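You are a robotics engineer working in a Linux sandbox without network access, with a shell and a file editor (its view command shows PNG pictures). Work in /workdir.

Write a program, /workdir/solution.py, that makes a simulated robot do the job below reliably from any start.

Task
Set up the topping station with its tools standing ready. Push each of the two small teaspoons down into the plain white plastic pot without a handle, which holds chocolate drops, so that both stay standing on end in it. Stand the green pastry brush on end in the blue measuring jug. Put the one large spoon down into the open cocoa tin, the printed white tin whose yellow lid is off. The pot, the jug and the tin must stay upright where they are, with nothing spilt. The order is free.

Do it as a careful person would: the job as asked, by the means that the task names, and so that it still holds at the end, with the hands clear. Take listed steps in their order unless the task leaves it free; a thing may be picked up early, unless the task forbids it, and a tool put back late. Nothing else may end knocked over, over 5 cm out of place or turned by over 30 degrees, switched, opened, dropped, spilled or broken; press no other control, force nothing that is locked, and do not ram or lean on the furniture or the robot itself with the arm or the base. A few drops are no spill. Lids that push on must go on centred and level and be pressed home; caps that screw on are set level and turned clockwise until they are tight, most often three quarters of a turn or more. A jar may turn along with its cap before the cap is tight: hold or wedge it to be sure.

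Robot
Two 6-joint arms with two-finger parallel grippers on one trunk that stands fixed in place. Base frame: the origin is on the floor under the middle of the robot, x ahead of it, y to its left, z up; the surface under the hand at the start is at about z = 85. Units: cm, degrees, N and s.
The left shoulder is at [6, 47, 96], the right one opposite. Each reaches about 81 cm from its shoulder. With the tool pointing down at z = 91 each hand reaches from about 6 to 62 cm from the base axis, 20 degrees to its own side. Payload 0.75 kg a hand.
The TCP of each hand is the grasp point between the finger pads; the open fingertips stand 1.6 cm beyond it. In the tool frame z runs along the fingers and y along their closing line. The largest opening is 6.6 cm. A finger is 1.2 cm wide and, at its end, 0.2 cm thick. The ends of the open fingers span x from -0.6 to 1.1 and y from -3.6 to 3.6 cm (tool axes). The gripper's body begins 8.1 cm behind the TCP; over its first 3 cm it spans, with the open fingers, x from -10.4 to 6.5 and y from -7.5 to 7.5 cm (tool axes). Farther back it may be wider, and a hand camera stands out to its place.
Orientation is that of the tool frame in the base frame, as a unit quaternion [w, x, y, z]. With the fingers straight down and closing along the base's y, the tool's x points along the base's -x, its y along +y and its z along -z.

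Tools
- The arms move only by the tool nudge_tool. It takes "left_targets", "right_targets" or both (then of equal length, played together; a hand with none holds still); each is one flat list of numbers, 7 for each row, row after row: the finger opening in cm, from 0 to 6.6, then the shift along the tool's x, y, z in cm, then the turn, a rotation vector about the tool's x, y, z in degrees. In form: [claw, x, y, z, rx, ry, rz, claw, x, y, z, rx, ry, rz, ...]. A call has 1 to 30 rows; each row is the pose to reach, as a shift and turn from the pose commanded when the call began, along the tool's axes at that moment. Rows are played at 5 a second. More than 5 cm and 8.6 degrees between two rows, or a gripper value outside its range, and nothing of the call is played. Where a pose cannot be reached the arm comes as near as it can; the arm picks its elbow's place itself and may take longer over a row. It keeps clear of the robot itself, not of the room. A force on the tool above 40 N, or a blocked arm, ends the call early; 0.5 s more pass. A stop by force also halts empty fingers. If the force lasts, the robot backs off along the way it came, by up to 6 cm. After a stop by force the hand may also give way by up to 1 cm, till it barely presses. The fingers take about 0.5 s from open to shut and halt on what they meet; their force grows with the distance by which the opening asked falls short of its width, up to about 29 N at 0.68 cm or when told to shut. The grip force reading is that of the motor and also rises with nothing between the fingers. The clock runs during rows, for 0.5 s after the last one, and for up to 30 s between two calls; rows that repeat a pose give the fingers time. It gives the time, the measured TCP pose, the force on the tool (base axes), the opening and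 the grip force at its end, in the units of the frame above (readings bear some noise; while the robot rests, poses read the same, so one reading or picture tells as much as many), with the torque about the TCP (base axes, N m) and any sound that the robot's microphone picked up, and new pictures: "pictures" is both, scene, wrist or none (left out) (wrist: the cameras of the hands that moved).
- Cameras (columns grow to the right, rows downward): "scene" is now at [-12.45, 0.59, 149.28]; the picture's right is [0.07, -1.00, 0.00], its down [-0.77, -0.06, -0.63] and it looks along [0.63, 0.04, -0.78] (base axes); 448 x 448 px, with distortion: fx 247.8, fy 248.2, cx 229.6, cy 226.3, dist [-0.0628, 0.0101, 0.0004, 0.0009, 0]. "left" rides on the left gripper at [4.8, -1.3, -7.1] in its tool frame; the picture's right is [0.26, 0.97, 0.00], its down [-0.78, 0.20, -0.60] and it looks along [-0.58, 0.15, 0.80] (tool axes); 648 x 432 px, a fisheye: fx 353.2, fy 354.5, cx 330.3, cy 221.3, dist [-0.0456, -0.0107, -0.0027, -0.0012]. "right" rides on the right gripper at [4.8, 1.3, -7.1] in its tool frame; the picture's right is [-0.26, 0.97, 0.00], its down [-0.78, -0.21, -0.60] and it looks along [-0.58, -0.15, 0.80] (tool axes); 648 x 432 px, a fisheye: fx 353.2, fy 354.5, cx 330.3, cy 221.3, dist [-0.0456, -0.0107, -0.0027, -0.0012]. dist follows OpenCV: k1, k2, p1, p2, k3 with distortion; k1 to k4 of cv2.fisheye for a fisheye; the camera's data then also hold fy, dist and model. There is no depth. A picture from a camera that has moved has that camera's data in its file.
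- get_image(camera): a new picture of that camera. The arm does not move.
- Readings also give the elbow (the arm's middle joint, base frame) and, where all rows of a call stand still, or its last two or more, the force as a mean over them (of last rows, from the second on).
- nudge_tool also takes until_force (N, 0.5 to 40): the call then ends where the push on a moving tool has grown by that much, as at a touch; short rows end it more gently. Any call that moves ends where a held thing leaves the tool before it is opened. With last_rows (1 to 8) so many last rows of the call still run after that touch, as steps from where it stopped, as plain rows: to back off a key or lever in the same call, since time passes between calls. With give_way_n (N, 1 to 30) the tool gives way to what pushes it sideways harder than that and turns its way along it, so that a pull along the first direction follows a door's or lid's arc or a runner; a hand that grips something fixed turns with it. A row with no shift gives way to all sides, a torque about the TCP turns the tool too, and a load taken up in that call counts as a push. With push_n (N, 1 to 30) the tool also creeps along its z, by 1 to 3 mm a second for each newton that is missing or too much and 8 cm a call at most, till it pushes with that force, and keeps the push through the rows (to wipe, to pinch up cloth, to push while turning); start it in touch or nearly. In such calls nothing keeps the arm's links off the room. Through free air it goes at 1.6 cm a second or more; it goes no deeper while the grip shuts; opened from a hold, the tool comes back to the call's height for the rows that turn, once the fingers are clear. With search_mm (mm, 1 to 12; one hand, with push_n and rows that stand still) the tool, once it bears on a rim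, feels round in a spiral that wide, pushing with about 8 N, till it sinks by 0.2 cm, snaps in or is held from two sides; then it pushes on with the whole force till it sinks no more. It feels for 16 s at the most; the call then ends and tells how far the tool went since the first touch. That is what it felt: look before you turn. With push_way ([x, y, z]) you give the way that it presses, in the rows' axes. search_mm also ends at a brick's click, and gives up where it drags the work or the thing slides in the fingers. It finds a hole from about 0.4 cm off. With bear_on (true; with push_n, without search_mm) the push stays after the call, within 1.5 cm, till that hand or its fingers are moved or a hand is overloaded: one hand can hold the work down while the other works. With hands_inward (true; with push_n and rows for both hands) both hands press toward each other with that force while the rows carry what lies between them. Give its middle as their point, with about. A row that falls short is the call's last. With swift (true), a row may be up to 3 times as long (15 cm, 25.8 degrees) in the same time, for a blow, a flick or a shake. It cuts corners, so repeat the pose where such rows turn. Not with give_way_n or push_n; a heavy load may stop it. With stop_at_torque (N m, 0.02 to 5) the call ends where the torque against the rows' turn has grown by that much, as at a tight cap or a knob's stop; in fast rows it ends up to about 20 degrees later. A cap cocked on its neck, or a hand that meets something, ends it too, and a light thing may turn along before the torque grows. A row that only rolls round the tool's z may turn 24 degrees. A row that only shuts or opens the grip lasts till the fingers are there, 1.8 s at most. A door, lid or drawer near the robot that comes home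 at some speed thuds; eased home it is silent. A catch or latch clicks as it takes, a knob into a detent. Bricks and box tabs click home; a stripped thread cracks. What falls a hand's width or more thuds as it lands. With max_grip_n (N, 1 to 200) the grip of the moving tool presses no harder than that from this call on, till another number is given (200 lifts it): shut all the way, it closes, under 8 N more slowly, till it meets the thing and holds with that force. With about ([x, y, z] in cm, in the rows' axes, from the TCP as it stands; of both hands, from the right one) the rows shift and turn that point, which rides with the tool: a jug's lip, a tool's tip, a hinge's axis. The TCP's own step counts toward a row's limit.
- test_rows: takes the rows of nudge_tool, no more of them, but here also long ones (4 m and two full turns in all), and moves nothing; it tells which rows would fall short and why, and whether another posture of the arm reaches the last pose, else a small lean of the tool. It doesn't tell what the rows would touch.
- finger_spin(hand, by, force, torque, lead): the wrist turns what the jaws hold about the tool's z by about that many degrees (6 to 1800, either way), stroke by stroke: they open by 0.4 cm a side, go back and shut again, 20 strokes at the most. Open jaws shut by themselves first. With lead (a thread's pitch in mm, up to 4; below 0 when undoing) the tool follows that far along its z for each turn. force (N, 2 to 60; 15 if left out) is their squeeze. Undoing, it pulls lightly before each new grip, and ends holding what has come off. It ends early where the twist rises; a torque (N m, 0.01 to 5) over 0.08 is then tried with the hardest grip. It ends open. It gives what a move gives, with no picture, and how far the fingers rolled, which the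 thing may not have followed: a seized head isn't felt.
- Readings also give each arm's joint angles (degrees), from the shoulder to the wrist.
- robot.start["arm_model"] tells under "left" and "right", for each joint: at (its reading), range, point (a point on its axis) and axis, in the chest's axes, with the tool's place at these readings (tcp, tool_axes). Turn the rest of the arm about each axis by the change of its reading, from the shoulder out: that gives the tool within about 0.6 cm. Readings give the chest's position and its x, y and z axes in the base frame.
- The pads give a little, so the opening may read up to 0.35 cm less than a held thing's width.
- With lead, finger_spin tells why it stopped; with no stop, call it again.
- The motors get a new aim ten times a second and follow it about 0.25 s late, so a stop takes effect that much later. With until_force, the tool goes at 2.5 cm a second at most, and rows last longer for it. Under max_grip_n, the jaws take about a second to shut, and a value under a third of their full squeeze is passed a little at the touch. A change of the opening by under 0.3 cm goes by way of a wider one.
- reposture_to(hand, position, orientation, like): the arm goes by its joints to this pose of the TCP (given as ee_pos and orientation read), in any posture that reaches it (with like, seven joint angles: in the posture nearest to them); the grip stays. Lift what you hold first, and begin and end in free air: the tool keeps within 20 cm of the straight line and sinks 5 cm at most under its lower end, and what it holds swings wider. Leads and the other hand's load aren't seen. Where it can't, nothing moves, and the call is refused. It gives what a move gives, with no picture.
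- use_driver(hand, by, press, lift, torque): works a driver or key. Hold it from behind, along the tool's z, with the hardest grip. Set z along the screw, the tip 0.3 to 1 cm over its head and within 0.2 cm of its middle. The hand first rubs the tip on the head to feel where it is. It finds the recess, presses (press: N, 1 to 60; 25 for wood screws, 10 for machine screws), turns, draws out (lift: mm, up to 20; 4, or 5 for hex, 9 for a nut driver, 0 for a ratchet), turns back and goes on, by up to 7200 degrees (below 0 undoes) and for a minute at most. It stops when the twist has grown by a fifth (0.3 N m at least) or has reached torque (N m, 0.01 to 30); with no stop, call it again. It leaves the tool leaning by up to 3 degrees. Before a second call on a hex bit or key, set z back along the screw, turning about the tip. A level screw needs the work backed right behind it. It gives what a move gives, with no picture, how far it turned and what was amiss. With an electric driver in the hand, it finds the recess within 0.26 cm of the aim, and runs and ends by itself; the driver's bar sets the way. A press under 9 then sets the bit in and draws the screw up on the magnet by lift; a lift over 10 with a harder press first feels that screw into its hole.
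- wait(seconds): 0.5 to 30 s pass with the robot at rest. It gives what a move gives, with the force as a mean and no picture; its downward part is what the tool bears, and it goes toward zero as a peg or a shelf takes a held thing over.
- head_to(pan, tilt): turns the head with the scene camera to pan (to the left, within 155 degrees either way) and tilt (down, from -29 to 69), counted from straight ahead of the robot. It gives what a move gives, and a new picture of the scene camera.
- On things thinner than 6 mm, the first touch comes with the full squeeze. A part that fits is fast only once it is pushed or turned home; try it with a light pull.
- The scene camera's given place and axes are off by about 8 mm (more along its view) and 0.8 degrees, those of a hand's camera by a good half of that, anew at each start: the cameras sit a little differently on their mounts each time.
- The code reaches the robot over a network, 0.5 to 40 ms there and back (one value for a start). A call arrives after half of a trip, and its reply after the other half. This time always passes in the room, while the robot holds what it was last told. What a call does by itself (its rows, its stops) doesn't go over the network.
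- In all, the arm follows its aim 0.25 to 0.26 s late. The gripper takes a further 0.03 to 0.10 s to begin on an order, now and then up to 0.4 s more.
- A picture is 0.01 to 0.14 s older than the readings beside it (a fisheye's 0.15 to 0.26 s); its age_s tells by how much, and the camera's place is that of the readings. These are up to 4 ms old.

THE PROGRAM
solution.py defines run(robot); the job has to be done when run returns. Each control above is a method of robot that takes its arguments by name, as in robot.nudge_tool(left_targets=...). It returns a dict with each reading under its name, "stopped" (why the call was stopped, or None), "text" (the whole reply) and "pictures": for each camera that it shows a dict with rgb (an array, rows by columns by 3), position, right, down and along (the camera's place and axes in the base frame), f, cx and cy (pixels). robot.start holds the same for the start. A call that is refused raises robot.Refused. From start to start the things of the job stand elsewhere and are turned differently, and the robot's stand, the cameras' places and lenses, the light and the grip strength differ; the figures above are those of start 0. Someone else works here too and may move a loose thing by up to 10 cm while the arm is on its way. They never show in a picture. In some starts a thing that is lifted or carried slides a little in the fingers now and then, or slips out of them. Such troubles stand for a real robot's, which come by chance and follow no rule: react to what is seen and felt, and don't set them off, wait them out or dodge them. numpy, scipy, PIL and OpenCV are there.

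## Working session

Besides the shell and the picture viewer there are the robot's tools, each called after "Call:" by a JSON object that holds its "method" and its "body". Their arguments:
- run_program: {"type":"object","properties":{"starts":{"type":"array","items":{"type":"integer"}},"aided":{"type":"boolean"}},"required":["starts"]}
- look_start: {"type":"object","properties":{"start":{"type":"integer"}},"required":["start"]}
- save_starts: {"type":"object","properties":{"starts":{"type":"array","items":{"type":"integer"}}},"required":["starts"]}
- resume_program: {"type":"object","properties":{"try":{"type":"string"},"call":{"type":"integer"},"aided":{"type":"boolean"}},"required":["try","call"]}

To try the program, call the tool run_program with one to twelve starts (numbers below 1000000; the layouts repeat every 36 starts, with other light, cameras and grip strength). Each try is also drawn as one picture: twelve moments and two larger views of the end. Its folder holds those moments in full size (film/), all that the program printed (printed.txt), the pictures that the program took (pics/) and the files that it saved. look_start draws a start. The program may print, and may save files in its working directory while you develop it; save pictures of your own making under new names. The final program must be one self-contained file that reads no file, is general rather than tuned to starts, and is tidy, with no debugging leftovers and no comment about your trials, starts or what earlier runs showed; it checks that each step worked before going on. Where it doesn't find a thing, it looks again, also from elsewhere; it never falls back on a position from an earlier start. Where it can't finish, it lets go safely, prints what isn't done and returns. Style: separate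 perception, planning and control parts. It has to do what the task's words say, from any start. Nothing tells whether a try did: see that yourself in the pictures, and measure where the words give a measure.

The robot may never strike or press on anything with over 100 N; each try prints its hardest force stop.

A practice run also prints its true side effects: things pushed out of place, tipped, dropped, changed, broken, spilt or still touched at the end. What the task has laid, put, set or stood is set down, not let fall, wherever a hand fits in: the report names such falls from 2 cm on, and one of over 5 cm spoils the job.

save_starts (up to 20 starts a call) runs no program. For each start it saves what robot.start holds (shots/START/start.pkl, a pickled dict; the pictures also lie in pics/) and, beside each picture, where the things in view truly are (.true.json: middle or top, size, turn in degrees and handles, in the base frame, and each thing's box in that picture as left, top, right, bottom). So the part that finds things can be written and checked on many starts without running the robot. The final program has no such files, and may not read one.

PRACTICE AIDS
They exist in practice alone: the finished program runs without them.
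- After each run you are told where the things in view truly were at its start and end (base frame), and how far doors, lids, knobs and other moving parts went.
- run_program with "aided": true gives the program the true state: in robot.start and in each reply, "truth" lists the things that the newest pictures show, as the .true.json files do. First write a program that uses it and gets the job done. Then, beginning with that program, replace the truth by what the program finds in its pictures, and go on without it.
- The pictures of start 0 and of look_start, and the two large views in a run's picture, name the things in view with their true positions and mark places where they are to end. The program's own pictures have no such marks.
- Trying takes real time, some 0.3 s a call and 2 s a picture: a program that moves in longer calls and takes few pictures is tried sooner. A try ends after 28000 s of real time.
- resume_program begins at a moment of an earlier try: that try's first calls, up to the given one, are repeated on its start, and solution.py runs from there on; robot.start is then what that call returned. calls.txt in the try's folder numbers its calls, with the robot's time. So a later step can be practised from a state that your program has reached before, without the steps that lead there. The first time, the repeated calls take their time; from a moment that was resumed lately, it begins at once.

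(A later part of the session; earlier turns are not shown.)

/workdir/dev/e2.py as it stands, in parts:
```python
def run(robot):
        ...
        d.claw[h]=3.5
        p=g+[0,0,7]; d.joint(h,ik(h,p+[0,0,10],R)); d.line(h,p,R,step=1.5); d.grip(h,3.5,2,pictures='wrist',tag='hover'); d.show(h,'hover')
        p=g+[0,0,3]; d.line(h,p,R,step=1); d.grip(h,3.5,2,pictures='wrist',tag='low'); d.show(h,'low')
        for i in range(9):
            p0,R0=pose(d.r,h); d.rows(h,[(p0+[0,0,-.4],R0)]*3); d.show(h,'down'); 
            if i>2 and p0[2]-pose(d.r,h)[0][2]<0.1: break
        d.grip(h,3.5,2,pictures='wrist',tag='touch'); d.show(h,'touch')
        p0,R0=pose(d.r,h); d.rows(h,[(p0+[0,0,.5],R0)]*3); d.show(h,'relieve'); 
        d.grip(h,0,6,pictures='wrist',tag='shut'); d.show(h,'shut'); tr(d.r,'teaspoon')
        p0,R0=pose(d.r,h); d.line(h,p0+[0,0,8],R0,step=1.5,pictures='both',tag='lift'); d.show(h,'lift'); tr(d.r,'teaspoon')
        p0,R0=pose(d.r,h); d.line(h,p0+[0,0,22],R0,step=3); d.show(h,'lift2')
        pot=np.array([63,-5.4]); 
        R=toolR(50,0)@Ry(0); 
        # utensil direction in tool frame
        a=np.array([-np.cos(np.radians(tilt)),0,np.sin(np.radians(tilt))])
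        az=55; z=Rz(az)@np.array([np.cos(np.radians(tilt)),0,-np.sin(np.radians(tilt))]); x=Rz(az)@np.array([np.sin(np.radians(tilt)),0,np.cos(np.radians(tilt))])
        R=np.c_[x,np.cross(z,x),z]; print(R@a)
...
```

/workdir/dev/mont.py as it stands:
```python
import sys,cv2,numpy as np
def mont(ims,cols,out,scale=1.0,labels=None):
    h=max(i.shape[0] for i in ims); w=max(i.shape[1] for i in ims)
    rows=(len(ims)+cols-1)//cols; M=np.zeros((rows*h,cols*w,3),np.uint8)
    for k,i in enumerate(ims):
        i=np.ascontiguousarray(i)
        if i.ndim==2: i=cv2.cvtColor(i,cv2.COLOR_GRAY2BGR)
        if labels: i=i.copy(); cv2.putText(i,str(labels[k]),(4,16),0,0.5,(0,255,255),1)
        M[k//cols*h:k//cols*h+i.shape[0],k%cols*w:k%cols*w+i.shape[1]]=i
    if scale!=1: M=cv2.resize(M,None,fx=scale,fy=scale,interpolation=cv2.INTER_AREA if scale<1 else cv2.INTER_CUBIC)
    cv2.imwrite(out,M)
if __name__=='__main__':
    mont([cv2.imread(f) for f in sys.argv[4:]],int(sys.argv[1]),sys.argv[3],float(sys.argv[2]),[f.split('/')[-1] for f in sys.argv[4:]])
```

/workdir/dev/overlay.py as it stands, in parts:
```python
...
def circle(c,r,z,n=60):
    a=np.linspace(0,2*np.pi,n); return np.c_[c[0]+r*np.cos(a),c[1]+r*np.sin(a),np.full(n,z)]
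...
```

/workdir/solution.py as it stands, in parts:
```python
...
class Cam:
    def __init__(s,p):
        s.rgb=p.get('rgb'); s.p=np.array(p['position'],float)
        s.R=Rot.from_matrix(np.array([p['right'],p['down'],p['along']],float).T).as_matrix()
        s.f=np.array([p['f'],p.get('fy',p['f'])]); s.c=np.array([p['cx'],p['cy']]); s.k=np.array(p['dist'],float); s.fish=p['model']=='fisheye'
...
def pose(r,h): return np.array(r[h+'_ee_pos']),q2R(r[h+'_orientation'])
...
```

View /workdir/dev/m.png

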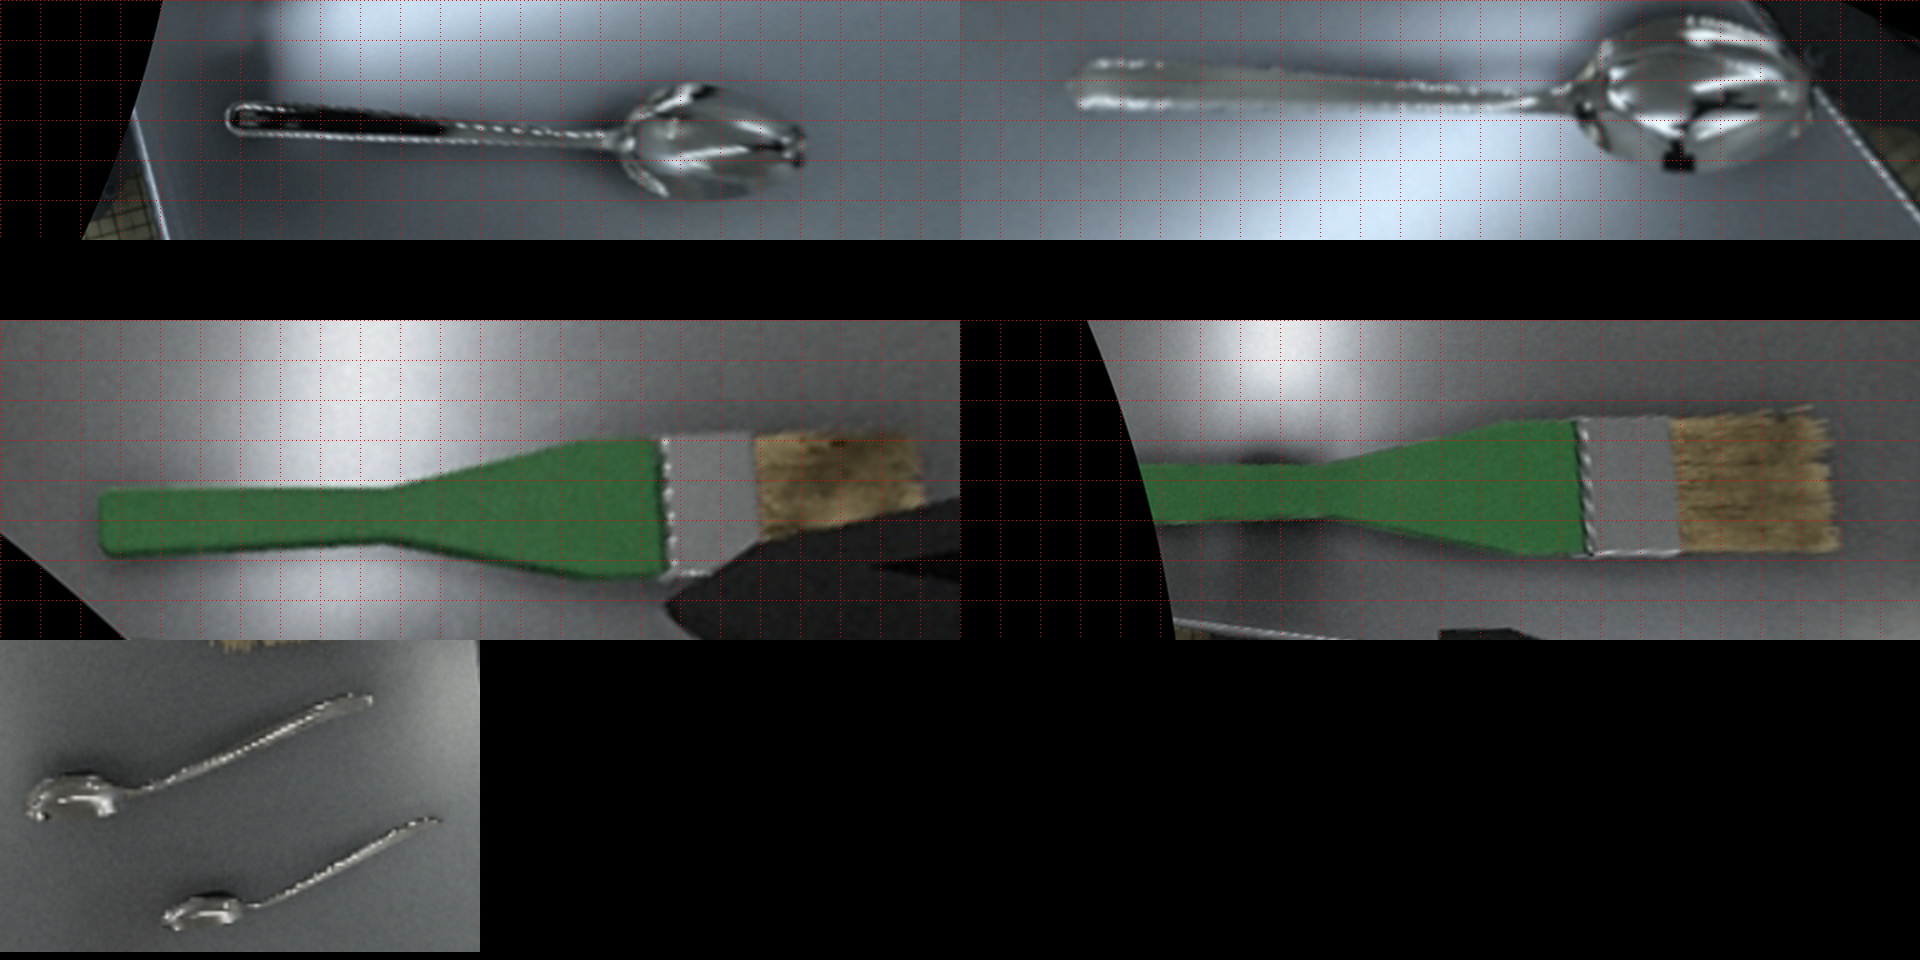

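```bash
mkdir -p /workdir/src; cd /workdir; cat > src/00_head.py <<'E'
"""Sets up the topping station: teaspoons into the pot, brush into the jug, spoon into the tin.

Perception fits outline models of the things to the pictures. Planning chooses a hand, a grasp and
free paths. Control moves the soft arms and checks each step. Units are cm and degrees.
"""
import copy
import itertools
from dataclasses import dataclass, field, replace
from functools import cached_property

import cv2
import numpy as np
from scipy.spatial.transform import Rotation

TABLE = 85.0
UP = np.array([0.0, 0.0, 1.0])
HANDS = ("left", "right")


# ======================================================================================
# Geometry
# ======================================================================================

def norm(v):
    return np.linalg.norm(v, axis=-1)


def unit(v):
    v = np.asarray(v, float)
    return v / (norm(v)[..., None] + 1e-12)


def vector(*parts):
    return np.stack(np.broadcast_arrays(*parts), -1).astype(float)


def heading(angle):
    a = np.radians(angle)
    return vector(np.cos(a), np.sin(a), 0.0)


def bearing(v):
    return np.degrees(np.arctan2(v[..., 1], v[..., 0]))


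def wrapped(angle):
    return (angle + 180.0) % 360.0 - 180.0


def angle_between(a, b):
    return np.degrees(np.arccos(np.clip(np.sum(unit(a) * unit(b), -1), -1, 1)))


def turn(rotvec):
    """Rotation matrices for rotation vectors."""
    v = np.asarray(rotvec, float)
    return Rotation.from_rotvec(v.reshape(-1, 3), degrees=True).as_matrix().reshape(v.shape + (3,))


def turn_y(angle):
    return turn(vector(0.0, angle, 0.0))


def turn_z(angle):
    return turn(vector(0.0, 0.0, angle))


def rotvec_of(matrix):
    return Rotation.from_matrix(matrix).as_rotvec(degrees=True)


def transposed(matrix):
    return np.swapaxes(matrix, -1, -2)


def rotated(matrix, v):
    return np.einsum("...ij,...j->...i", matrix, v)


def grid(*axes):
    """All combinations of the given values, one to a row."""
    return np.stack(np.meshgrid(*axes, indexing="ij"), -1).reshape(-1, len(axes)).astype(float)


def steps(half, step):
    n = int(round(half / step))
    return np.arange(-n, n + 1) * step


@dataclass
class Pose:
    """A place p and axes R; both may carry leading batch dimensions."""
    p: np.ndarray
    R: np.ndarray

    def __matmul__(self, other):
        return Pose(self.p + rotated(self.R, other.p), self.R @ other.R)

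    def __getitem__(self, index):
        return Pose(self.p[index], self.R[index])

    def inverse(self):
        return Pose(-rotated(transposed(self.R), self.p), transposed(self.R))

    def shifted(self, shift):
        p = self.p + shift
        return Pose(p, np.broadcast_to(self.R, p.shape + (3,)))

    def point(self, local):
        return self.p + rotated(self.R, np.asarray(local, float))

    def points(self, local):
        return self.p[..., None, :] + local @ transposed(self.R)


# ======================================================================================
# The things of the job
# ======================================================================================

@dataclass(frozen=True)
class VesselKind:
    name: str
    foot_radius: float
    rim_radius: float
    height: float
    floor: float


@dataclass(frozen=True)
class UtensilKind:
    """Its frame has the origin under the handle's end, x towards the head and z up as it lies."""
    name: str
    profile: tuple      # rows of: distance from the handle's end, half width, height
    outlined: float     # how much of the length shows as an outline on the table
    head: float         # where the widest part is
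    hold: float         # where the fingers take it for standing it up
    vessel: VesselKind

    @property
    def length(self):
        return self.profile[-1][0]

    def half_width(self, along):
        return np.interp(along, *np.array(self.profile).T[[0, 1]])

    def height(self, along):
        return np.interp(along, *np.array(self.profile).T[[0, 2]])

    def spine(self, along):
        return vector(along, 0.0, self.height(along))


SPOON_PROFILE = np.array([
    (0.0, 0.15, 0.15), (0.3, 0.36, 0.15), (1.2, 0.42, 0.25), (5.0, 0.33, 0.75), (8.6, 0.2, 1.25),
    (9.4, 0.25, 1.15), (9.9, 0.8, 1.05), (10.6, 1.27, 1.05), (11.5, 1.43, 1.1), (12.5, 1.25, 1.15),
    (13.4, 0.8, 1.2), (14.0, 0.2, 1.25)])
BRUSH_PROFILE = ((0.0, 0.8, 0.6), (7.3, 0.68, 0.6), (12.0, 1.75, 0.7), (21.0, 1.75, 0.7))

POT = VesselKind("pot", 4.4, 5.3, 11.0, 0.4)
TIN = VesselKind("tin", 3.75, 3.75, 12.5, 0.4)
JUG = VesselKind("jug", 4.7, 5.6, 14.4, 0.4)
VESSELS = (JUG, TIN, POT)

TEASPOON = UtensilKind("teaspoon", tuple(map(tuple, SPOON_PROFILE)), 14.0, 11.6, 2.0, POT)
SPOON = UtensilKind("spoon", tuple(map(tuple, SPOON_PROFILE * 1.35)), 18.9, 15.7, 2.8, TIN)
BRUSH = UtensilKind("brush", BRUSH_PROFILE, 14.3, 12.0, 2.2, JUG)


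@dataclass
class Vessel:
    kind: VesselKind
    foot: np.ndarray
    score: float = 0.0
    handle_bearings: tuple = ()     # the ways in which the jug's handle may point

    @property
    def mouth(self):
        return self.foot + UP * self.kind.height


@dataclass
class Utensil:
    kind: UtensilKind
    pose: Pose
    score: float = 0.0

    @property
    def yaw(self):
        return float(bearing(self.pose.R[:, 0]))

    @property
    def middle(self):
        return self.at(self.kind.length / 2)

    @property
    def tip(self):
        return self.at(self.kind.length)

    def at(self, along):
        return self.pose.point(self.kind.spine(along))

    def spine(self, count=12):
        return self.at(np.linspace(0, self.kind.length, count))
E
cat > src/10_view.py <<'E'


# ======================================================================================
# Perception: pictures, edges and outline fitting
# ======================================================================================

class Edges:
    """Edge strength, 0 to 1, for each pixel and each of a few directions of the edge's normal."""
    BINS = 8

    def __init__(self, maps):
        self.maps = maps
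        self.any = maps.max(-1)
        self._wider = {}

    @classmethod
    def of(cls, image, blur, faint):
        image = cv2.GaussianBlur(image, (0, 0), blur).reshape(image.shape[:2] + (-1,))
        gy, gx = np.gradient(image, axis=(0, 1))
        xx, xy, yy = (gx * gx).mean(-1), (gx * gy).mean(-1), (gy * gy).mean(-1)
        noise = np.percentile(np.sqrt(xx + yy), 35)
        a = np.arange(cls.BINS, dtype=np.float32) * np.float32(np.pi / cls.BINS)
        across = np.sqrt(np.maximum(xx[..., None] * np.cos(a) ** 2 + yy[..., None] * np.sin(a) ** 2
                                    + xy[..., None] * np.sin(2 * a), 0))
        strength = np.maximum(across - 0.7 * np.roll(across, cls.BINS // 2, -1) - 1.2 * noise, 0)
        return cls((strength / (strength + faint + noise)).astype(np.float32))

    def wider(self, radius):
        """The same edges spread by some pixels, for a coarse search."""
        radius = int(round(radius))
        if radius < 1:
            return self
        if radius not in self._wider:
            disc = cv2.getStructuringElement(cv2.MORPH_ELLIPSE, (2 * radius + 1, 2 * radius + 1))
            spread = Edges(cv2.GaussianBlur(cv2.dilate(self.maps, disc), (0, 0), radius / 2))
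            spread.any = self.any
            self._wider[radius] = spread
        return self._wider[radius]


class View:
    """A picture with its camera, and the mask of the pixels that show the room."""

    def __init__(self, picture, zoom=1):
        self.rgb = cv2.resize(np.asarray(picture["rgb"], np.uint8), None, fx=zoom, fy=zoom,
                              interpolation=cv2.INTER_CUBIC)
        axes = np.array([picture["right"], picture["down"], picture["along"]], float).T
        self.pose = Pose(np.array(picture["position"], float), Rotation.from_matrix(axes).as_matrix())
        self.focal = zoom * np.array([picture["f"], picture.get("fy", picture["f"])])
        self.centre = zoom * (np.array([picture["cx"], picture["cy"]]) + 0.5) - 0.5
        self.dist = list(picture.get("dist", ())) + [0.0] * 5
        self.fisheye = picture.get("model") == "fisheye"
        self.blur = 0.6 + 0.4 * zoom
        self.free = np.zeros(self.rgb.shape[:2], np.uint8)
        self.free[3:-3, 3:-3] = 1
        if self.fisheye:
            v, u = np.indices(self.free.shape)
            self.free[np.hypot(u - self.centre[0], v - self.centre[1]) > 0.95 * self.focal[0]] = 0

    def project(self, points):
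        local = (points - self.pose.p) @ self.pose.R
        x, y, z = local[..., 0], local[..., 1], local[..., 2]
        k = self.dist
        if self.fisheye:
            r = np.hypot(x, y) + 1e-9
            t = np.minimum(np.arctan2(r, z), 1.3)
            s = t * t
            gain = t * (1 + s * (k[0] + s * (k[1] + s * (k[2] + s * k[3])))) / r
            u, v = x * gain, y * gain
        else:
            z = np.maximum(z, 1.0)
            x, y = x / z, y / z
            s = np.minimum(x * x + y * y, 3.0)
            gain = 1 + s * (k[0] + s * (k[1] + s * k[4]))
            u = x * gain + 2 * k[2] * x * y + k[3] * (s + 2 * x * x)
            v = y * gain + 2 * k[3] * x * y + k[2] * (s + 2 * y * y)
        return np.stack([u, v], -1) * self.focal + self.centre

    def pixels(self, points):
        """Row and column indices of points; what is outside lands on the masked border."""
        return self.indices(self.project(points))

    def indices(self, uv):
        rows, columns = self.free.shape
        return (np.clip(uv[..., 1] + 0.5, 0, rows - 1).astype(np.int32),
                np.clip(uv[..., 0] + 0.5, 0, columns - 1).astype(np.int32))

    def scale_at(self, point):
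        """Pixels to the centimetre."""
        return self.focal[0] / norm(point - self.pose.p)

    def hide(self, points, margin):
        """Masks the convex outline of the points, and some pixels around it."""
        hull = cv2.convexHull(np.clip(self.project(points), -4000, 4000).astype(np.int32))
        cv2.fillConvexPoly(self.free, hull, 0)
        cv2.polylines(self.free, [hull], True, 0, 2 * int(margin) + 1)

    def copy(self):
        twin = copy.copy(self)
        twin.free = self.free.copy()
        return twin

    @cached_property
    def light(self):
        """Log brightness of the colours, with the colour cast taken out."""
        light = np.log(self.rgb.astype(np.float32) + 12.0)
        shown = light[self.free > 0][::7]
        return light - np.median(shown - shown.mean(-1, keepdims=True), 0)

    @cached_property
    def grey(self):
        return cv2.GaussianBlur(self.light.mean(-1), (0, 0), self.blur)

    @cached_property
    def green(self):
        r, g, b = cv2.split(cv2.GaussianBlur(self.light, (0, 0), self.blur))
        return np.clip((g - np.maximum(r, b) - 0.06) / 0.2, 0, 1)

    @cached_property
    def blue(self):
        r, g, b = cv2.split(cv2.GaussianBlur(self.light, (0, 0), self.blur))
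        return np.clip((b - r - 0.2) / 0.3, 0, 1) * (b > g)

    @cached_property
    def edges(self):
        return Edges.of(self.light, self.blur, 0.012)

    @cached_property
    def green_edges(self):
        return Edges.of(self.green, self.blur, 0.04)

    def mean_at(self, image, points):
        """Mean of an image over the unmasked points of each row."""
        at = self.pixels(points)
        seen = self.free[at]
        return (image[at] * seen).sum(-1) / (seen.sum(-1) + 1e-3)

    def support(self, edges, points, tangents):
        """How well edges follow each row of outline points, and how much of it is in view."""
        uv = self.project(points)
        way = self.project(points + 0.1 * tangents) - uv
        bins = np.round(np.arctan2(way[..., 0], -way[..., 1]) * Edges.BINS / np.pi).astype(np.int32)
        rows, columns = self.indices(uv)
        seen = self.free[rows, columns]
        total = (edges.maps[rows, columns, bins % Edges.BINS] * seen).sum(-1)
        return total / (seen.sum(-1) + 0.05 * seen.shape[-1]), seen.mean(-1)


def scores_of(score, tries):
    return np.concatenate([score(tries[i:i + 2000]) for i in range(0, len(tries), 2000)])


def climb(score, start, spans, rounds=5):
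    """Maximises a score by ever finer grids around the best try. Returns it with its score."""
    spans = np.array(spans, float)
    ticks = (0, -1, 1) if np.count_nonzero(spans) > 3 else (0, -0.5, 0.5, -1, 1)
    pattern = grid(*[ticks if span else (0,) for span in spans]) * spans
    best = np.array(start, float)
    for n in range(rounds):
        tries = best + pattern * 0.62 ** n
        scores = score(tries)
        best = tries[np.argmax(scores)]
    return best, float(scores.max())


def peaks(tries, scores, apart, count):
    """The best tries whose places lie apart."""
    found = []
    scores = scores.copy()
    while len(found) < count and np.isfinite(scores.max()):
        found.append(tries[np.argmax(scores)])
        scores[norm(tries[:, :2] - found[-1][:2]) < apart] = -np.inf
    return found


# ======================================================================================
# Perception: the hand's own fingers
# ======================================================================================

FULL_OPENING = 6.6
FINGERTIP_Z = 1.6
FINGERTIP_X = (-0.25, 0.75)


def finger_body(side, opening):
    """Points on the edges of one finger, in the tool frame."""
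    tip = grid(FINGERTIP_X, (0.0, 0.25), (FINGERTIP_Z,))
    waist = grid((-2.2, 2.3), (0.3, 2.4), (-3.2,))
    root = grid((-3.0, 3.0), (0.5, 3.3), (-6.0,))
    t = np.linspace(0, 1, 6)[:, None, None]
    points = np.concatenate([tip + (waist - tip) * t, waist + (root - waist) * t]).reshape(-1, 3)
    return (points + [0, opening / 2, 0]) * [1, side, 1]


def camera_mount_error(view, tool):
    """The true place of a hand's camera less its given one, in tool axes, from the open fingers."""
    camera = tool.inverse().point(view.pose.p)
    t = np.linspace(0.1, 1, 8)[:, None]
    outline, outward = [], []
    for side in (-1, 1):
        far = side * camera[1] < 0
        corners = np.array([(-2.0, 0.9 if far else 0.42), (-1.0, 0.0), (0.0, 0.0),
                            (-0.36 if far else -0.45, 1.5)]) + [FINGERTIP_X[1], FULL_OPENING / 2]
        for a, b in zip(corners, corners[1:]):
            outline.append((a + (b - a) * t) * [1, side])
            outward.append(np.tile(unit([b[1] - a[1], a[0] - b[0]]) * [1, side], (len(t), 1)))
    outline = np.c_[np.concatenate(outline), np.full(6 * len(t), FINGERTIP_Z)]
    outward = np.c_[np.concatenate(outward), np.zeros(6 * len(t))]

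    def contrast(shifts, gap):
        outside, inside = (view.grey[view.pixels(tool.point(outline + way * outward - shifts[:, None]))]
                           for way in (gap, -gap))
        return np.clip(outside - inside, -0.3, 0.6).mean(-1)

    tries = grid(*[steps(1.2, 0.12)] * 3)
    best = tries[np.argmax(scores_of(lambda s: contrast(s, 0.15), tries))]
    best, score = climb(lambda s: contrast(s, 0.06), best, (0.15, 0.15, 0.2))
    return best if score > 0.2 else None
E
cat > src/11_flat.py <<'E'


# ======================================================================================
# Perception: utensils lying on the table
# ======================================================================================

def flat_outline(kind):
    """Outline points with tangents, and points around it where the table must be bare."""
    end = kind.outlined
    along = np.linspace(0.15, end - 0.15, 30)
    sides = [vector(along, side * kind.half_width(along), kind.height(along)) for side in (-1, 1)]
    points = sides + [kind.spine(a) + np.outer((-0.5, 0, 0.5), (0, kind.half_width(a), 0)) for a in (0, end)]
    tangents = [unit(np.gradient(side, axis=0)) for side in sides] + [np.tile((0.0, 1.0, 0.0), (6, 1))]
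    along = np.linspace(0, end, 12)
    around = [vector(along, side * (kind.half_width(along) + 1.1), kind.height(along)) for side in (-1, 1)]
    beyond = grid((0.9, 1.5, 2.1), (-0.35, 0.35), (0.0,))
    around += [kind.spine(0) - beyond, kind.spine(end) + beyond]
    return np.concatenate(points), np.concatenate(tangents), np.concatenate(around)


def flat_poses(tries, pivot):
    """Poses from rows of x, y, yaw and height, which place the point 'pivot' cm from the handle's end."""
    R = turn_z(tries[:, 2])
    return Pose(vector(tries[:, 0], tries[:, 1], tries[:, 3]) - pivot * R[:, :, 0], R)


def flat_score(view, kind, pivot, spread=0.0, least_seen=0.7):
    edges = (view.green_edges if kind is BRUSH else view.edges).wider(spread)
    points, tangents, around = flat_outline(kind)

    def score(tries):
        poses = flat_poses(tries, pivot)
        support, seen = view.support(edges, poses.points(points), tangents @ transposed(poses.R))
        return support - view.mean_at(edges.any, poses.points(around)) - 2 * np.maximum(least_seen - seen, 0)
    return score


def find_utensils(view, kinds, area):
    """All likely utensils of the given kinds with the head on the area's points, the best first."""
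    if BRUSH in kinds:
        evidence = view.green
    else:
        evidence = view.edges.any * (1 - cv2.dilate(np.maximum(view.green, view.blue), np.ones((7, 7))))

    def ring(radius):
        at = view.pixels(area[:, None] + UP + radius * heading(np.arange(0, 360, 30)))
        return (evidence[at] * view.free[at]).mean(-1)

    blob = (ring(0.5) + ring(1.1)) / 2 - ring(3.2)
    seeds = peaks(area[blob > 0.1], blob[blob > 0.1], 2.5, 16) if (blob > 0.1).any() else []
    found = []
    for seed, kind in itertools.product(seeds, kinds):
        tries = grid(steps(1.0, 0.5), steps(1.0, 0.5), np.arange(0, 360, 4), (TABLE,)) + [*seed[:2], 0, 0]
        coarse = flat_score(view, kind, kind.head, 0.25 * view.scale_at(seed))
        best = tries[np.argmax(scores_of(coarse, tries))]
        best[:2] -= heading(best[2])[:2] * (kind.head - kind.outlined / 2)
        best, score = climb(flat_score(view, kind, kind.outlined / 2), best, (0.5, 0.5, 3, 0), 6)
        found.append(Utensil(kind, flat_poses(best[None], kind.outlined / 2)[0], score))
    distinct = []
    for one in sorted(found, key=lambda u: -u.score):
        if one.score > 0.15 and not any(overlap(one, other) for other in distinct):
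            distinct.append(one)
    return distinct


def overlap(one, other):
    return np.mean(norm(one.spine()[:, None] - other.spine(30)).min(1) < 1.5) > 0.3


def refit_utensil(view, guess, pivot, reach, swing, lift=0.0, least_seen=0.7):
    """Fits a lying utensil near a guess: within 'reach' cm, 'swing' degrees and 'lift' cm of height."""
    kind = guess.kind
    start = np.array([*guess.at(pivot)[:2], guess.yaw, guess.pose.p[2]])
    step = max(reach / 10, 0.12)
    tries = start + grid(steps(reach, step), steps(reach, step), steps(swing, 2.5), (0,))
    coarse = flat_score(view, kind, pivot, 0.6 * step * view.scale_at(guess.at(pivot)), least_seen)
    fine = flat_score(view, kind, pivot, 0, least_seen)
    ray = guess.at(pivot) - view.pose.p
    rise = np.array([ray[0] / ray[2], ray[1] / ray[2], 0, 1])

    def lifted(rows):
        return rows * [1, 1, 1, 0] + [0, 0, 0, start[3]] + rows[:, 3:] * rise

    fits = []
    for best in peaks(tries, scores_of(coarse, tries), 2 * step, 3):
        best = climb(lambda rows: coarse(lifted(rows)), best * [1, 1, 1, 0], (step, step, 2, lift), 3)[0]
        fits.append(climb(lambda rows: fine(lifted(rows)), best, (step, step, 1.5, lift / 2), 7))
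    best, score = max(fits, key=lambda fit: fit[1])
    return Utensil(kind, flat_poses(lifted(best[None]), pivot)[0], score)
E
cat > src/12_vessel.py <<'E'


# ======================================================================================
# Perception: vessels
# ======================================================================================

def vessel_frames(view, feet):
    """Frames at the vessels' feet with x towards the camera."""
    return Pose(feet, turn_z(bearing(view.pose.p - feet)))


def wall_points(kind, angles, levels, share=1.0):
    rows = grid(angles, levels)
    radius = share * (kind.foot_radius + (kind.rim_radius - kind.foot_radius) * rows[:, 1:])
    return heading(rows[:, 0]) * radius + UP * kind.height * rows[:, 1:]


def vessel_body(vessel):
    return vessel.foot + wall_points(vessel.kind, np.arange(0, 360, 20), (0, 1))


def vessel_outline(kind, distance, elevation):
    """Rim, sides and near foot of a vessel seen from its +x, as points with tangents."""
    flare = (kind.rim_radius - kind.foot_radius) / kind.height
    graze = np.degrees(np.arccos(np.clip(kind.foot_radius / distance + flare * np.tan(np.radians(elevation)), 0, 0.9)))
    rim, foot = np.arange(0, 360, 12.0), np.linspace(-graze, graze, 10)
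    levels = np.linspace(0.06, 0.9, 11)
    points = [wall_points(kind, rim, (1,)), wall_points(kind, foot, (0,)), wall_points(kind, (-graze, graze), levels)]
    sides = unit(UP + flare * heading(np.repeat((-graze, graze), len(levels))))
    return np.concatenate(points), np.concatenate([heading(rim + 90), heading(foot + 90), sides])


def vessel_score(view, kind, near, spread=0.0):
    """Scores frames of a vessel that stands about at 'near' by its outline and its looks."""
    ray = view.pose.p - near
    points, tangents = vessel_outline(kind, norm(ray[:2]), 90 - angle_between(ray, UP))
    wall = wall_points(kind, np.linspace(-50, 50, 5), np.linspace(0.15, 0.7, 5))
    mouth = np.concatenate([wall_points(kind, np.arange(0, 360, 60), (1,), share) for share in (0.25, 0.55)])
    edges = view.edges.wider(spread)

    def score(frames):
        support, seen = view.support(edges, frames.points(points), tangents @ transposed(frames.R))
        on_wall, in_mouth = frames.points(wall), frames.points(mouth)
        blue = view.mean_at(view.blue, on_wall)
        texture = view.mean_at(edges.any, on_wall)
        darker = view.mean_at(view.grey, on_wall) - view.mean_at(view.grey, in_mouth)
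        if kind is JUG:
            looks = 0.6 * (blue - 1) + 0.3 * (view.mean_at(view.blue, in_mouth) - 0.5)
        elif kind is TIN:
            looks = 0.4 * (np.clip(darker, -0.3, 0.4) - 0.3) - blue
        else:
            looks = 0.1 - 0.7 * texture - 0.4 * np.maximum(np.abs(darker) - 0.3, 0) - blue
        return support + looks - 2 * np.maximum(0.6 - seen, 0)
    return score


def find_vessel(view, kind, area, step):
    """The best fit of a vessel with its foot on the area's points, which lie 'step' apart."""
    near = area.mean(0)

    def on_table(score):
        return lambda rows: score(vessel_frames(view, vector(rows[:, 0], rows[:, 1], TABLE)))

    coarse = on_table(vessel_score(view, kind, near, 0.45 * step * view.scale_at(near)))
    fits = [climb(on_table(vessel_score(view, kind, start)), start[:2], (step, step))
            for start in peaks(area, scores_of(coarse, area), 2.0, 8)]
    best, score = max(fits, key=lambda fit: fit[1])
    vessel = Vessel(kind, np.array([*best, TABLE]), score)
    if kind is JUG:
        vessel.handle_bearings = jug_handle_bearings(view, vessel)
    return vessel


JUG_HANDLE = np.array([(7.0, 0, 13.6), (8.5, 0, 13.4)] + [(9.5, 0, z) for z in np.linspace(12.5, 4.5, 6)])


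def jug_handle_bearings(view, jug):
    """The bearings at which the handle shows, or else those at which the jug would hide it."""
    outside = view.copy()
    outside.hide(vessel_body(jug), 2)
    bearings = np.arange(0, 360, 10.0)
    at = view.pixels(Pose(jug.foot, turn_z(bearings)).points(JUG_HANDLE))
    blue = cv2.dilate(view.blue, np.ones((5, 5)))[at]
    seen = outside.free[at]
    belief = ((2 * blue - 1) * seen).sum(-1)
    return tuple(bearings[belief >= belief.max() - 2.5])
E
cat > dev/build.sh <<'E'
#!/bin/bash
# build.sh [extra dev file]
cd /workdir; cat src/*.py $1 > solution.py; cat src/*.py > dev/sol.py
E
chmod +x dev/build.sh; cat src/*.py > dev/sol.py
cat > dev/tools.py <<'E'
import sys,pickle,json,time; sys.path.insert(0,'/workdir/dev')
from sol import *
from mont import mont
np.set_printoptions(precision=2,suppress=True,linewidth=200)
def draw_pts(im,view,P,col=(0,0,255),r=0):
    for u,v in view.project(np.asarray(P).reshape(-1,3)):
        if abs(u)<3000 and abs(v)<3000: cv2.circle(im,(int(round(u)),int(round(v))),r,col,-1)
def bgr(view,gamma=0.75,mask=False):
    im=(255*(view.rgb[...,::-1]/255.)**gamma).astype(np.uint8)
    if mask: im[view.free==0]=(im[view.free==0]*0.6+[60,0,60]).astype(np.uint8)
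    return np.ascontiguousarray(im)
def draw_ut(im,view,u,col=(0,0,255),r=0): draw_pts(im,view,u.pose.points(flat_outline(u.kind)[0]),col,r)
def draw_ves(im,view,v,col=(0,0,255),r=0):
    ray=view.pose.p-v.foot; P,_=vessel_outline(v.kind,norm(ray[:2]),90-angle_between(ray,UP)); draw_pts(im,view,vessel_frames(view,v.foot).points(P),col,r)
def truth_things(T):
    U=[];V={}
    for t in T:
        c=np.array(t['centre'],float); n=t['name']
        k={'teaspoon':TEASPOON,'spoon':SPOON,'pastry brush':BRUSH}.get(n)
        if k and not (k is BRUSH and c[0]>54):
            R=turn_z(t['yaw']); U.append(Utensil(k,Pose(np.array([*c[:2],85])-R[:,0]*k.length/2,R)))
        k={'cocoa tin':TIN,'chocolate drop pot':POT,'measuring jug':JUG}.get(n)
        if k: V[k]=Vessel(k,np.array([*c[:2],85])-(1.5*heading(t['yaw']) if k is JUG else 0),handle_bearings=(t['yaw'],) if k is JUG else ())
    return U,V
def shot(s):
    st=pickle.load(open(f'/workdir/shots/{s}/start.pkl','rb')); T={}
    for c in('scene','left','right'):
        for t in json.load(open(f'/workdir/shots/{s}/pics/000_{c}.true.json'))['things']: T[(t['name'],tuple(t['centre']))]=t
    return st,*truth_things(T.values())
def tool_of(r,h):
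    q=r[h+'_orientation']; return Pose(np.array(r[h+'_ee_pos']),Rotation.from_quat([*q[1:],q[0]]).as_matrix())
E
cat > dev/t_scene.py <<'E'
from tools import *
for s in map(int,sys.argv[1:]):
    st,U,V=shot(s); t0=time.time(); view=View(st['pictures']['scene'],2); out=f'{s:2d}'
    area=grid(np.arange(30,85,1.),np.arange(-62,55,1.),(TABLE,))
    for k in VESSELS:
        v=find_vessel(view,k,area,1.0); e=v.foot-V[k].foot; out+=f' {k.name} {v.score:.2f} ({e[0]:.1f},{e[1]:.1f})'+('!!' if norm(e)>3.5 else '')
        if k is JUG: out+=' h'+('ok' if min(abs(wrapped(np.array(v.handle_bearings)-V[k].handle_bearings[0])))<12 else 'BAD')+str(len(v.handle_bearings))
        view.hide(vessel_body(v),3)
    t1=time.time(); area=grid(np.arange(17,66,.5),np.arange(-62,62,.5),(TABLE,)); out+=' |'
    for u in find_utensils(view,(TEASPOON,SPOON),area)[:5]+find_utensils(view,(BRUSH,),area):
        m=min(U,key=lambda t:norm(t.middle-u.middle)); ok=m.kind is u.kind and norm(m.middle-u.middle)<3 and abs(wrapped(m.yaw-u.yaw))<10
        out+=f' {u.kind.name[0]}{u.score:.2f}'+('' if ok else f'X({u.middle[0]:.0f},{u.middle[1]:.0f})')
    print(out,f'| {t1-t0:.1f} {time.time()-t1:.1f}s',flush=True)
E
cd dev; (OMP_NUM_THREADS=1 python3 t_scene.py $(seq 0 17) > o1.txt 2>&1 & OMP_NUM_THREADS=1 python3 t_scene.py $(seq 18 35) > o2.txt 2>&1; wait); cat o1.txt o2.txt
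```

```text
 0 jug 0.63 (2.8,-1.9) hok6 tin 0.69 (3.8,0.3)!! pot 0.40 (3.4,-1.2)!! | t0.36 t0.36X(24,-1) t0.34X(24,9) t0.32X(25,53) t0.31 b0.40X(28,-27) b0.28X(29,-20) | 1.0 2.7s
 1 jug 0.78 (-0.9,0.1) hok7 tin 0.65 (-0.4,-1.3) pot 0.45 (11.0,-32.0)!! | t0.32 t0.32X(23,-62) t0.27X(23,34) t0.27X(23,-11) t0.26 b0.61 | 1.1 3.1s
 2 jug 0.71 (1.1,0.5) hok2 tin 0.51 (14.4,3.9)!! pot 0.49 (2.0,16.8)!! | t0.51 t0.43X(65,13) s0.38X(28,48) s0.33X(65,47) t0.33X(28,17) b0.70 | 1.1 2.6s
 3 jug 0.80 (-2.3,2.5) hok1 tin 0.63 (-1.6,0.6) pot 0.49 (6.1,-43.6)!! | t0.48 t0.42 t0.37X(22,35) t0.30X(22,7) t0.28X(16,1) b0.57 | 1.0 2.9s
 4 jug 0.79 (0.3,-0.3) hok2 tin 0.58 (14.1,10.6)!! pot 0.48 (-0.7,20.8)!! | t0.34X(23,45) s0.33 t0.27X(23,-0) t0.25 t0.25X(20,23) b0.74 | 1.0 2.8s
 5 jug 0.76 (-0.4,0.9) hok13 tin 0.55 (-1.1,22.2)!! pot 0.40 (1.0,30.0)!! | t0.35X(27,1) t0.34 s0.30X(26,46) t0.29X(24,54) t0.27X(27,51) b0.59 | 0.9 2.8s
 6 jug 0.73 (-0.3,-1.0) hok14 tin 0.58 (31.4,-57.0)!! pot 0.39 (-0.6,-1.1) | t0.48 t0.37X(54,41) t0.34X(22,47) s0.31 t0.31 b0.43 | 1.1 2.7s
 7 jug 0.24 (0.8,-3.0) hok16 tin 0.69 (2.1,-1.6) pot 0.50 (1.5,-1.8) | t0.60 t0.41X(61,-41) t0.41X(62,-22) t0.34X(61,33) s0.32X(64,33) b0.54 | 1.0 2.8s
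 8 jug 0.82 (0.0,0.4) hok13 tin 0.60 (14.1,10.9)!! pot 0.32 (-38.1,-63.7)!! | t0.28X(22,2) t0.25X(22,-8) t0.24X(19,30) t0.24X(21,-17) t0.22X(22,40) b0.50 | 1.0 2.7s
 9 jug 0.11 (-0.1,-0.2) hok15 tin 0.55 (17.2,15.5)!! pot 0.45 (5.1,-30.2)!! | t0.44 t0.43X(67,-35) t0.36X(22,1) t0.34X(23,-8) t0.31X(64,43) b0.72 | 0.8 2.4s
10 jug 0.55 (-2.9,1.0) hBAD14 tin 0.55 (2.5,19.9)!! pot 0.51 (-1.9,0.5) | t0.51 t0.51X(61,-30) t0.50X(63,-12) s0.44 t0.37X(21,42) b0.75 | 1.0 2.9s
11 jug 0.67 (1.6,1.6) hok2 tin 0.58 (2.3,2.3) pot 0.36 (2.4,1.9) | t0.37X(24,-4) t0.36 t0.28X(23,14) t0.24X(22,27) s0.23X(61,54) b0.76 | 1.0 2.7s
12 jug 0.39 (0.0,-0.9) hok15 tin 0.56 (1.5,18.0)!! pot 0.52 (0.7,-0.5) | t0.39X(27,-2) t0.34 s0.32X(69,28) t0.31X(27,8) t0.27 b0.44X(37,-37) b0.29 | 1.0 2.8s
13 jug 0.27 (-0.2,-0.5) hBAD14 tin 0.66 (-0.2,-0.5) pot 0.44 (0.1,-0.6) | t0.50 t0.47X(70,-32) s0.40 t0.34X(66,24) t0.34X(66,-47) b0.45 | 1.0 2.1s
14 jug 0.69 (1.4,-0.7) hok1 tin 0.56 (1.7,0.0) pot 0.54 (11.9,18.3)!! | t0.45X(28,46) t0.39X(28,28) t0.35X(66,31) t0.34X(27,7) t0.34X(28,-2) b0.63 | 0.7 2.3s
15 jug 0.23 (-1.6,0.3) hok18 tin 0.58 (3.9,15.6)!! pot 0.56 (2.5,-14.4)!! | t0.46X(41,-59) t0.46X(33,-65) t0.36X(67,-14) t0.33 t0.31X(28,9) b0.58 | 0.9 2.3s
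16 jug 0.06 (-0.4,-0.0) hok15 tin 0.52 (10.2,-58.0)!! pot 0.51 (5.3,-30.0)!! | t0.56 t0.36X(23,-5) s0.35 t0.26X(23,16) s0.26X(21,13) b0.66 | 0.9 2.4s
17 jug 0.56 (-0.1,-1.4) hok14 tin 0.69 (-0.7,-1.2) pot 0.47 (-6.3,-42.9)!! | s0.38 t0.33X(61,26) s0.32X(21,16) t0.31X(70,-39) s0.30X(21,-14) b0.43X(27,-43) b0.28 | 0.7 2.0s
18 jug 0.73 (-1.0,0.3) hok2 tin 0.57 (-1.4,-0.2) pot 0.55 (0.3,24.7)!! | t0.41 t0.36X(22,-0) s0.36 t0.35X(58,53) t0.34X(67,42) b0.70 | 1.1 2.6s
19 jug 0.57 (1.5,1.6) hok14 tin 0.67 (1.6,2.1) pot 0.45 (10.1,-31.3)!! | s0.43 t0.41 s0.33X(63,22) s0.29X(22,-1) t0.29 b0.60 | 1.0 3.0s
20 jug 0.60 (1.9,-0.0) hok1 tin 0.64 (1.8,1.1) pot 0.38 (-5.1,22.5)!! | t0.46 s0.43 t0.40X(23,-2) s0.35X(64,29) t0.28X(23,8) b0.38X(34,-41) | 1.1 2.8s
21 jug 0.65 (0.9,0.9) hok1 tin 0.62 (0.6,1.3) pot 0.61 (19.7,-27.8)!! | t0.54 t0.41 t0.37X(22,-3) t0.34X(62,41) t0.28X(16,49) b0.48 | 1.1 2.9s
22 jug 0.66 (-0.5,2.2) hok13 tin 0.59 (-0.1,2.2) pot 0.56 (13.3,-16.4)!! | t0.33X(70,-29) s0.32 t0.25X(21,-45) t0.25X(22,-3) t0.24 b0.69 | 1.0 2.6s
23 jug 0.58 (0.1,-1.3) hok11 tin 0.61 (2.2,-0.7) pot 0.50 (7.8,-12.8)!! | s0.35X(27,-19) t0.34X(17,53) t0.33X(23,-1) t0.33X(70,-19) t0.26X(23,10) b0.54 | 0.9 2.7s
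24 jug 0.49 (-4.1,3.3)!! hok15 tin 0.57 (-4.0,1.2)!! pot 0.51 (18.3,-28.9)!! | t0.47 t0.46X(69,-45) s0.35 t0.32X(64,34) t0.30X(21,-9) b0.61X(40,-34) | 1.0 2.7s
25 jug 0.82 (0.7,-0.2) hok11 tin 0.65 (0.7,-0.1) pot 0.47 (-0.6,30.5)!! | t0.32X(22,-3) t0.30 t0.29X(22,-25) t0.29X(60,53) t0.26X(66,39) b0.55 | 0.9 2.7s
26 jug 0.38 (1.0,-0.8) hok16 tin 0.66 (1.5,0.5) pot 0.40 (2.1,-0.2) | s0.39X(72,-35) t0.37X(22,-2) t0.37X(23,32) s0.36 t0.35X(70,-38) b0.44X(47,-33) b0.40X(47,-33) | 1.0 2.8s
27 jug 0.77 (1.3,2.0) hok15 tin 0.58 (8.4,3.7)!! pot 0.53 (9.4,20.7)!! | t0.31X(24,-0) t0.31X(24,-9) s0.30X(23,13) s0.28X(23,-24) t0.27X(24,-45) b0.69 | 0.9 2.7s
28 jug 0.82 (1.1,0.7) hok15 tin 0.60 (0.6,0.4) pot 0.54 (4.6,27.8)!! | t0.53 t0.40X(24,-40) t0.37X(59,45) t0.34X(23,4) s0.31 b0.70 | 1.0 2.8s
29 jug 0.03 (1.6,0.8) hBAD16 tin 0.65 (2.6,0.6) pot 0.53 (-0.1,-12.6)!! | t0.46 t0.39X(68,-36) t0.37X(29,-39) t0.33X(29,-10) t0.27 b0.55 | 1.0 2.8s
30 jug 0.00 (0.0,-0.1) hok16 tin 0.54 (1.4,-0.2) pot 0.41 (3.2,-20.0)!! | t0.42X(69,-14) t0.40X(23,-3) s0.39X(46,-57) t0.33X(56,-59) t0.31X(23,12) b0.53 b0.22X(42,-24) | 1.1 2.9s
31 jug 0.57 (0.9,1.9) hok11 tin 0.59 (1.4,1.7) pot 0.67 (14.2,-22.2)!! | t0.55 t0.39X(23,-4) s0.36X(60,33) t0.35X(68,-17) s0.28X(21,21) b0.44 | 0.9 2.5s
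32 jug 0.47 (0.4,-0.6) hok2 tin 0.56 (1.0,-0.6) pot 0.53 (9.4,-33.5)!! | t0.39X(63,31) t0.38X(23,-7) s0.32 t0.32 s0.29X(23,0) b0.41 | 0.7 2.2s
33 jug 0.43 (0.0,1.6) hBAD15 tin 0.67 (0.1,1.4) pot 0.47 (1.6,-31.1)!! | t0.50 t0.42 s0.42 s0.40X(63,31) t0.32X(22,-2) b0.38X(32,-45) b0.28X(31,-39) | 0.9 2.1s
34 jug 0.79 (2.7,0.1) hok3 tin 0.59 (6.3,21.6)!! pot 0.41 (12.2,29.9)!! | s0.34X(17,1) t0.28X(23,-1) t0.27X(17,43) t0.25X(24,-54) t0.25X(22,-21) b0.68 | 0.8 2.0s
35 jug 0.57 (-1.2,-0.3) hok14 tin 0.61 (24.3,-0.7)!! pot 0.39 (14.6,-29.5)!! | t0.41X(68,16) t0.40X(22,-2) t0.38X(68,-34) t0.31X(59,40) t0.27 b0.48 | 0.7 2.1s
```

```bash
cd /workdir/dev; cat > t_dbg.py <<'E'
from tools import *
ims=[]
for s in map(int,sys.argv[1:]):
    st,U,V=shot(s); view=View(st['pictures']['scene'],2); im=bgr(view)
    for k in VESSELS:
        v=find_vessel(view,k,V[k].foot+grid(steps(4,1),steps(4,1),(0,)),1.0); draw_ves(im,view,v); print(s,k.name,round(v.score,2),v.foot-V[k].foot)
    for u in U:
        f=refit_utensil(view,u,u.kind.outlined/2,4,8); draw_ut(im,view,f,(0,255,0)); print('   ',u.kind.name,round(f.score,2),f.middle-u.middle,end='')
    print()
    c=view.project(np.array([48,np.mean([u.middle[1] for u in U]),85])).astype(int); x0=max(c[0]-240,0); y0=max(c[1]-150,0)
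    ims+=[im[y0:y0+290,x0:x0+480],(view.edges.any*255).astype(np.uint8)[y0:y0+290,x0:x0+480]]
mont(ims,4,'m.png')
E
python3 t_dbg.py 0 5 8 22 25 34
```

```text
0 jug 0.63 [ 2.91 -1.81  0.  ]
0 tin 0.69 [3.79 0.33 0.  ]
0 pot 0.41 [ 3.31 -1.19  0.  ]
    teaspoon 0.32 [ 2.16 -0.88  0.  ]    teaspoon 0.36 [ 2.22 -0.15  0.  ]    brush 0.36 [ 1.53 -1.37  0.  ]    spoon 0.21 [2.72 0.73 0.  ]
5 jug 0.76 [-0.27  0.81  0.  ]
5 tin 0.53 [4.12 3.69 0.  ]
5 pot 0.29 [-1.07  0.59  0.  ]
    teaspoon 0.35 [-0.12  0.57  0.  ]    teaspoon 0.22 [-1.12  0.57  0.  ]    brush 0.59 [-0.31  0.46  0.  ]    spoon 0.15 [-1.04 -0.75  0.  ]
8 jug 0.82 [0.05 0.43 0.  ]
8 tin 0.49 [-1.14 -0.07  0.  ]
8 pot 0.28 [-0.19  0.62  0.  ]
    teaspoon 0.13 [-0.41 -0.2   0.  ]    teaspoon 0.21 [-0.15  0.5   0.  ]    brush 0.51 [0.02 0.03 0.  ]    spoon 0.3 [-0.35  0.69  0.  ]
22 jug 0.66 [-0.5   2.19  0.  ]
22 tin 0.59 [0.24 2.12 0.  ]
22 pot 0.39 [-0.19  1.81  0.  ]
    teaspoon 0.23 [-0.23  1.8   0.  ]    teaspoon 0.21 [0.26 1.74 0.  ]    brush 0.69 [0.07 1.58 0.  ]    spoon 0.34 [-0.56  2.12  0.  ]
25 jug 0.82 [ 0.66 -0.19  0.  ]
25 tin 0.66 [ 0.74 -0.07  0.  ]
25 pot 0.34 [1.69 0.31 0.  ]
    teaspoon 0.3 [-0.47 -0.14  0.  ]    teaspoon 0.25 [ 0.2  -0.05  0.  ]    brush 0.56 [-0.1 -0.3  0. ]    spoon 0.27 [ 0.25 -0.08  0.  ]
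34 jug 0.79 [2.81 0.12 0.  ]
34 tin 0.53 [2.5  1.14 0.  ]
34 pot 0.39 [2.26 0.5  0.  ]
    teaspoon 0.25 [1.51 0.75 0.  ]    teaspoon 0.23 [-2.42 -4.61  0.  ]    brush 0.68 [ 1.4  -0.11  0.  ]    spoon 0.22 [1.27 0.43 0.  ]
```

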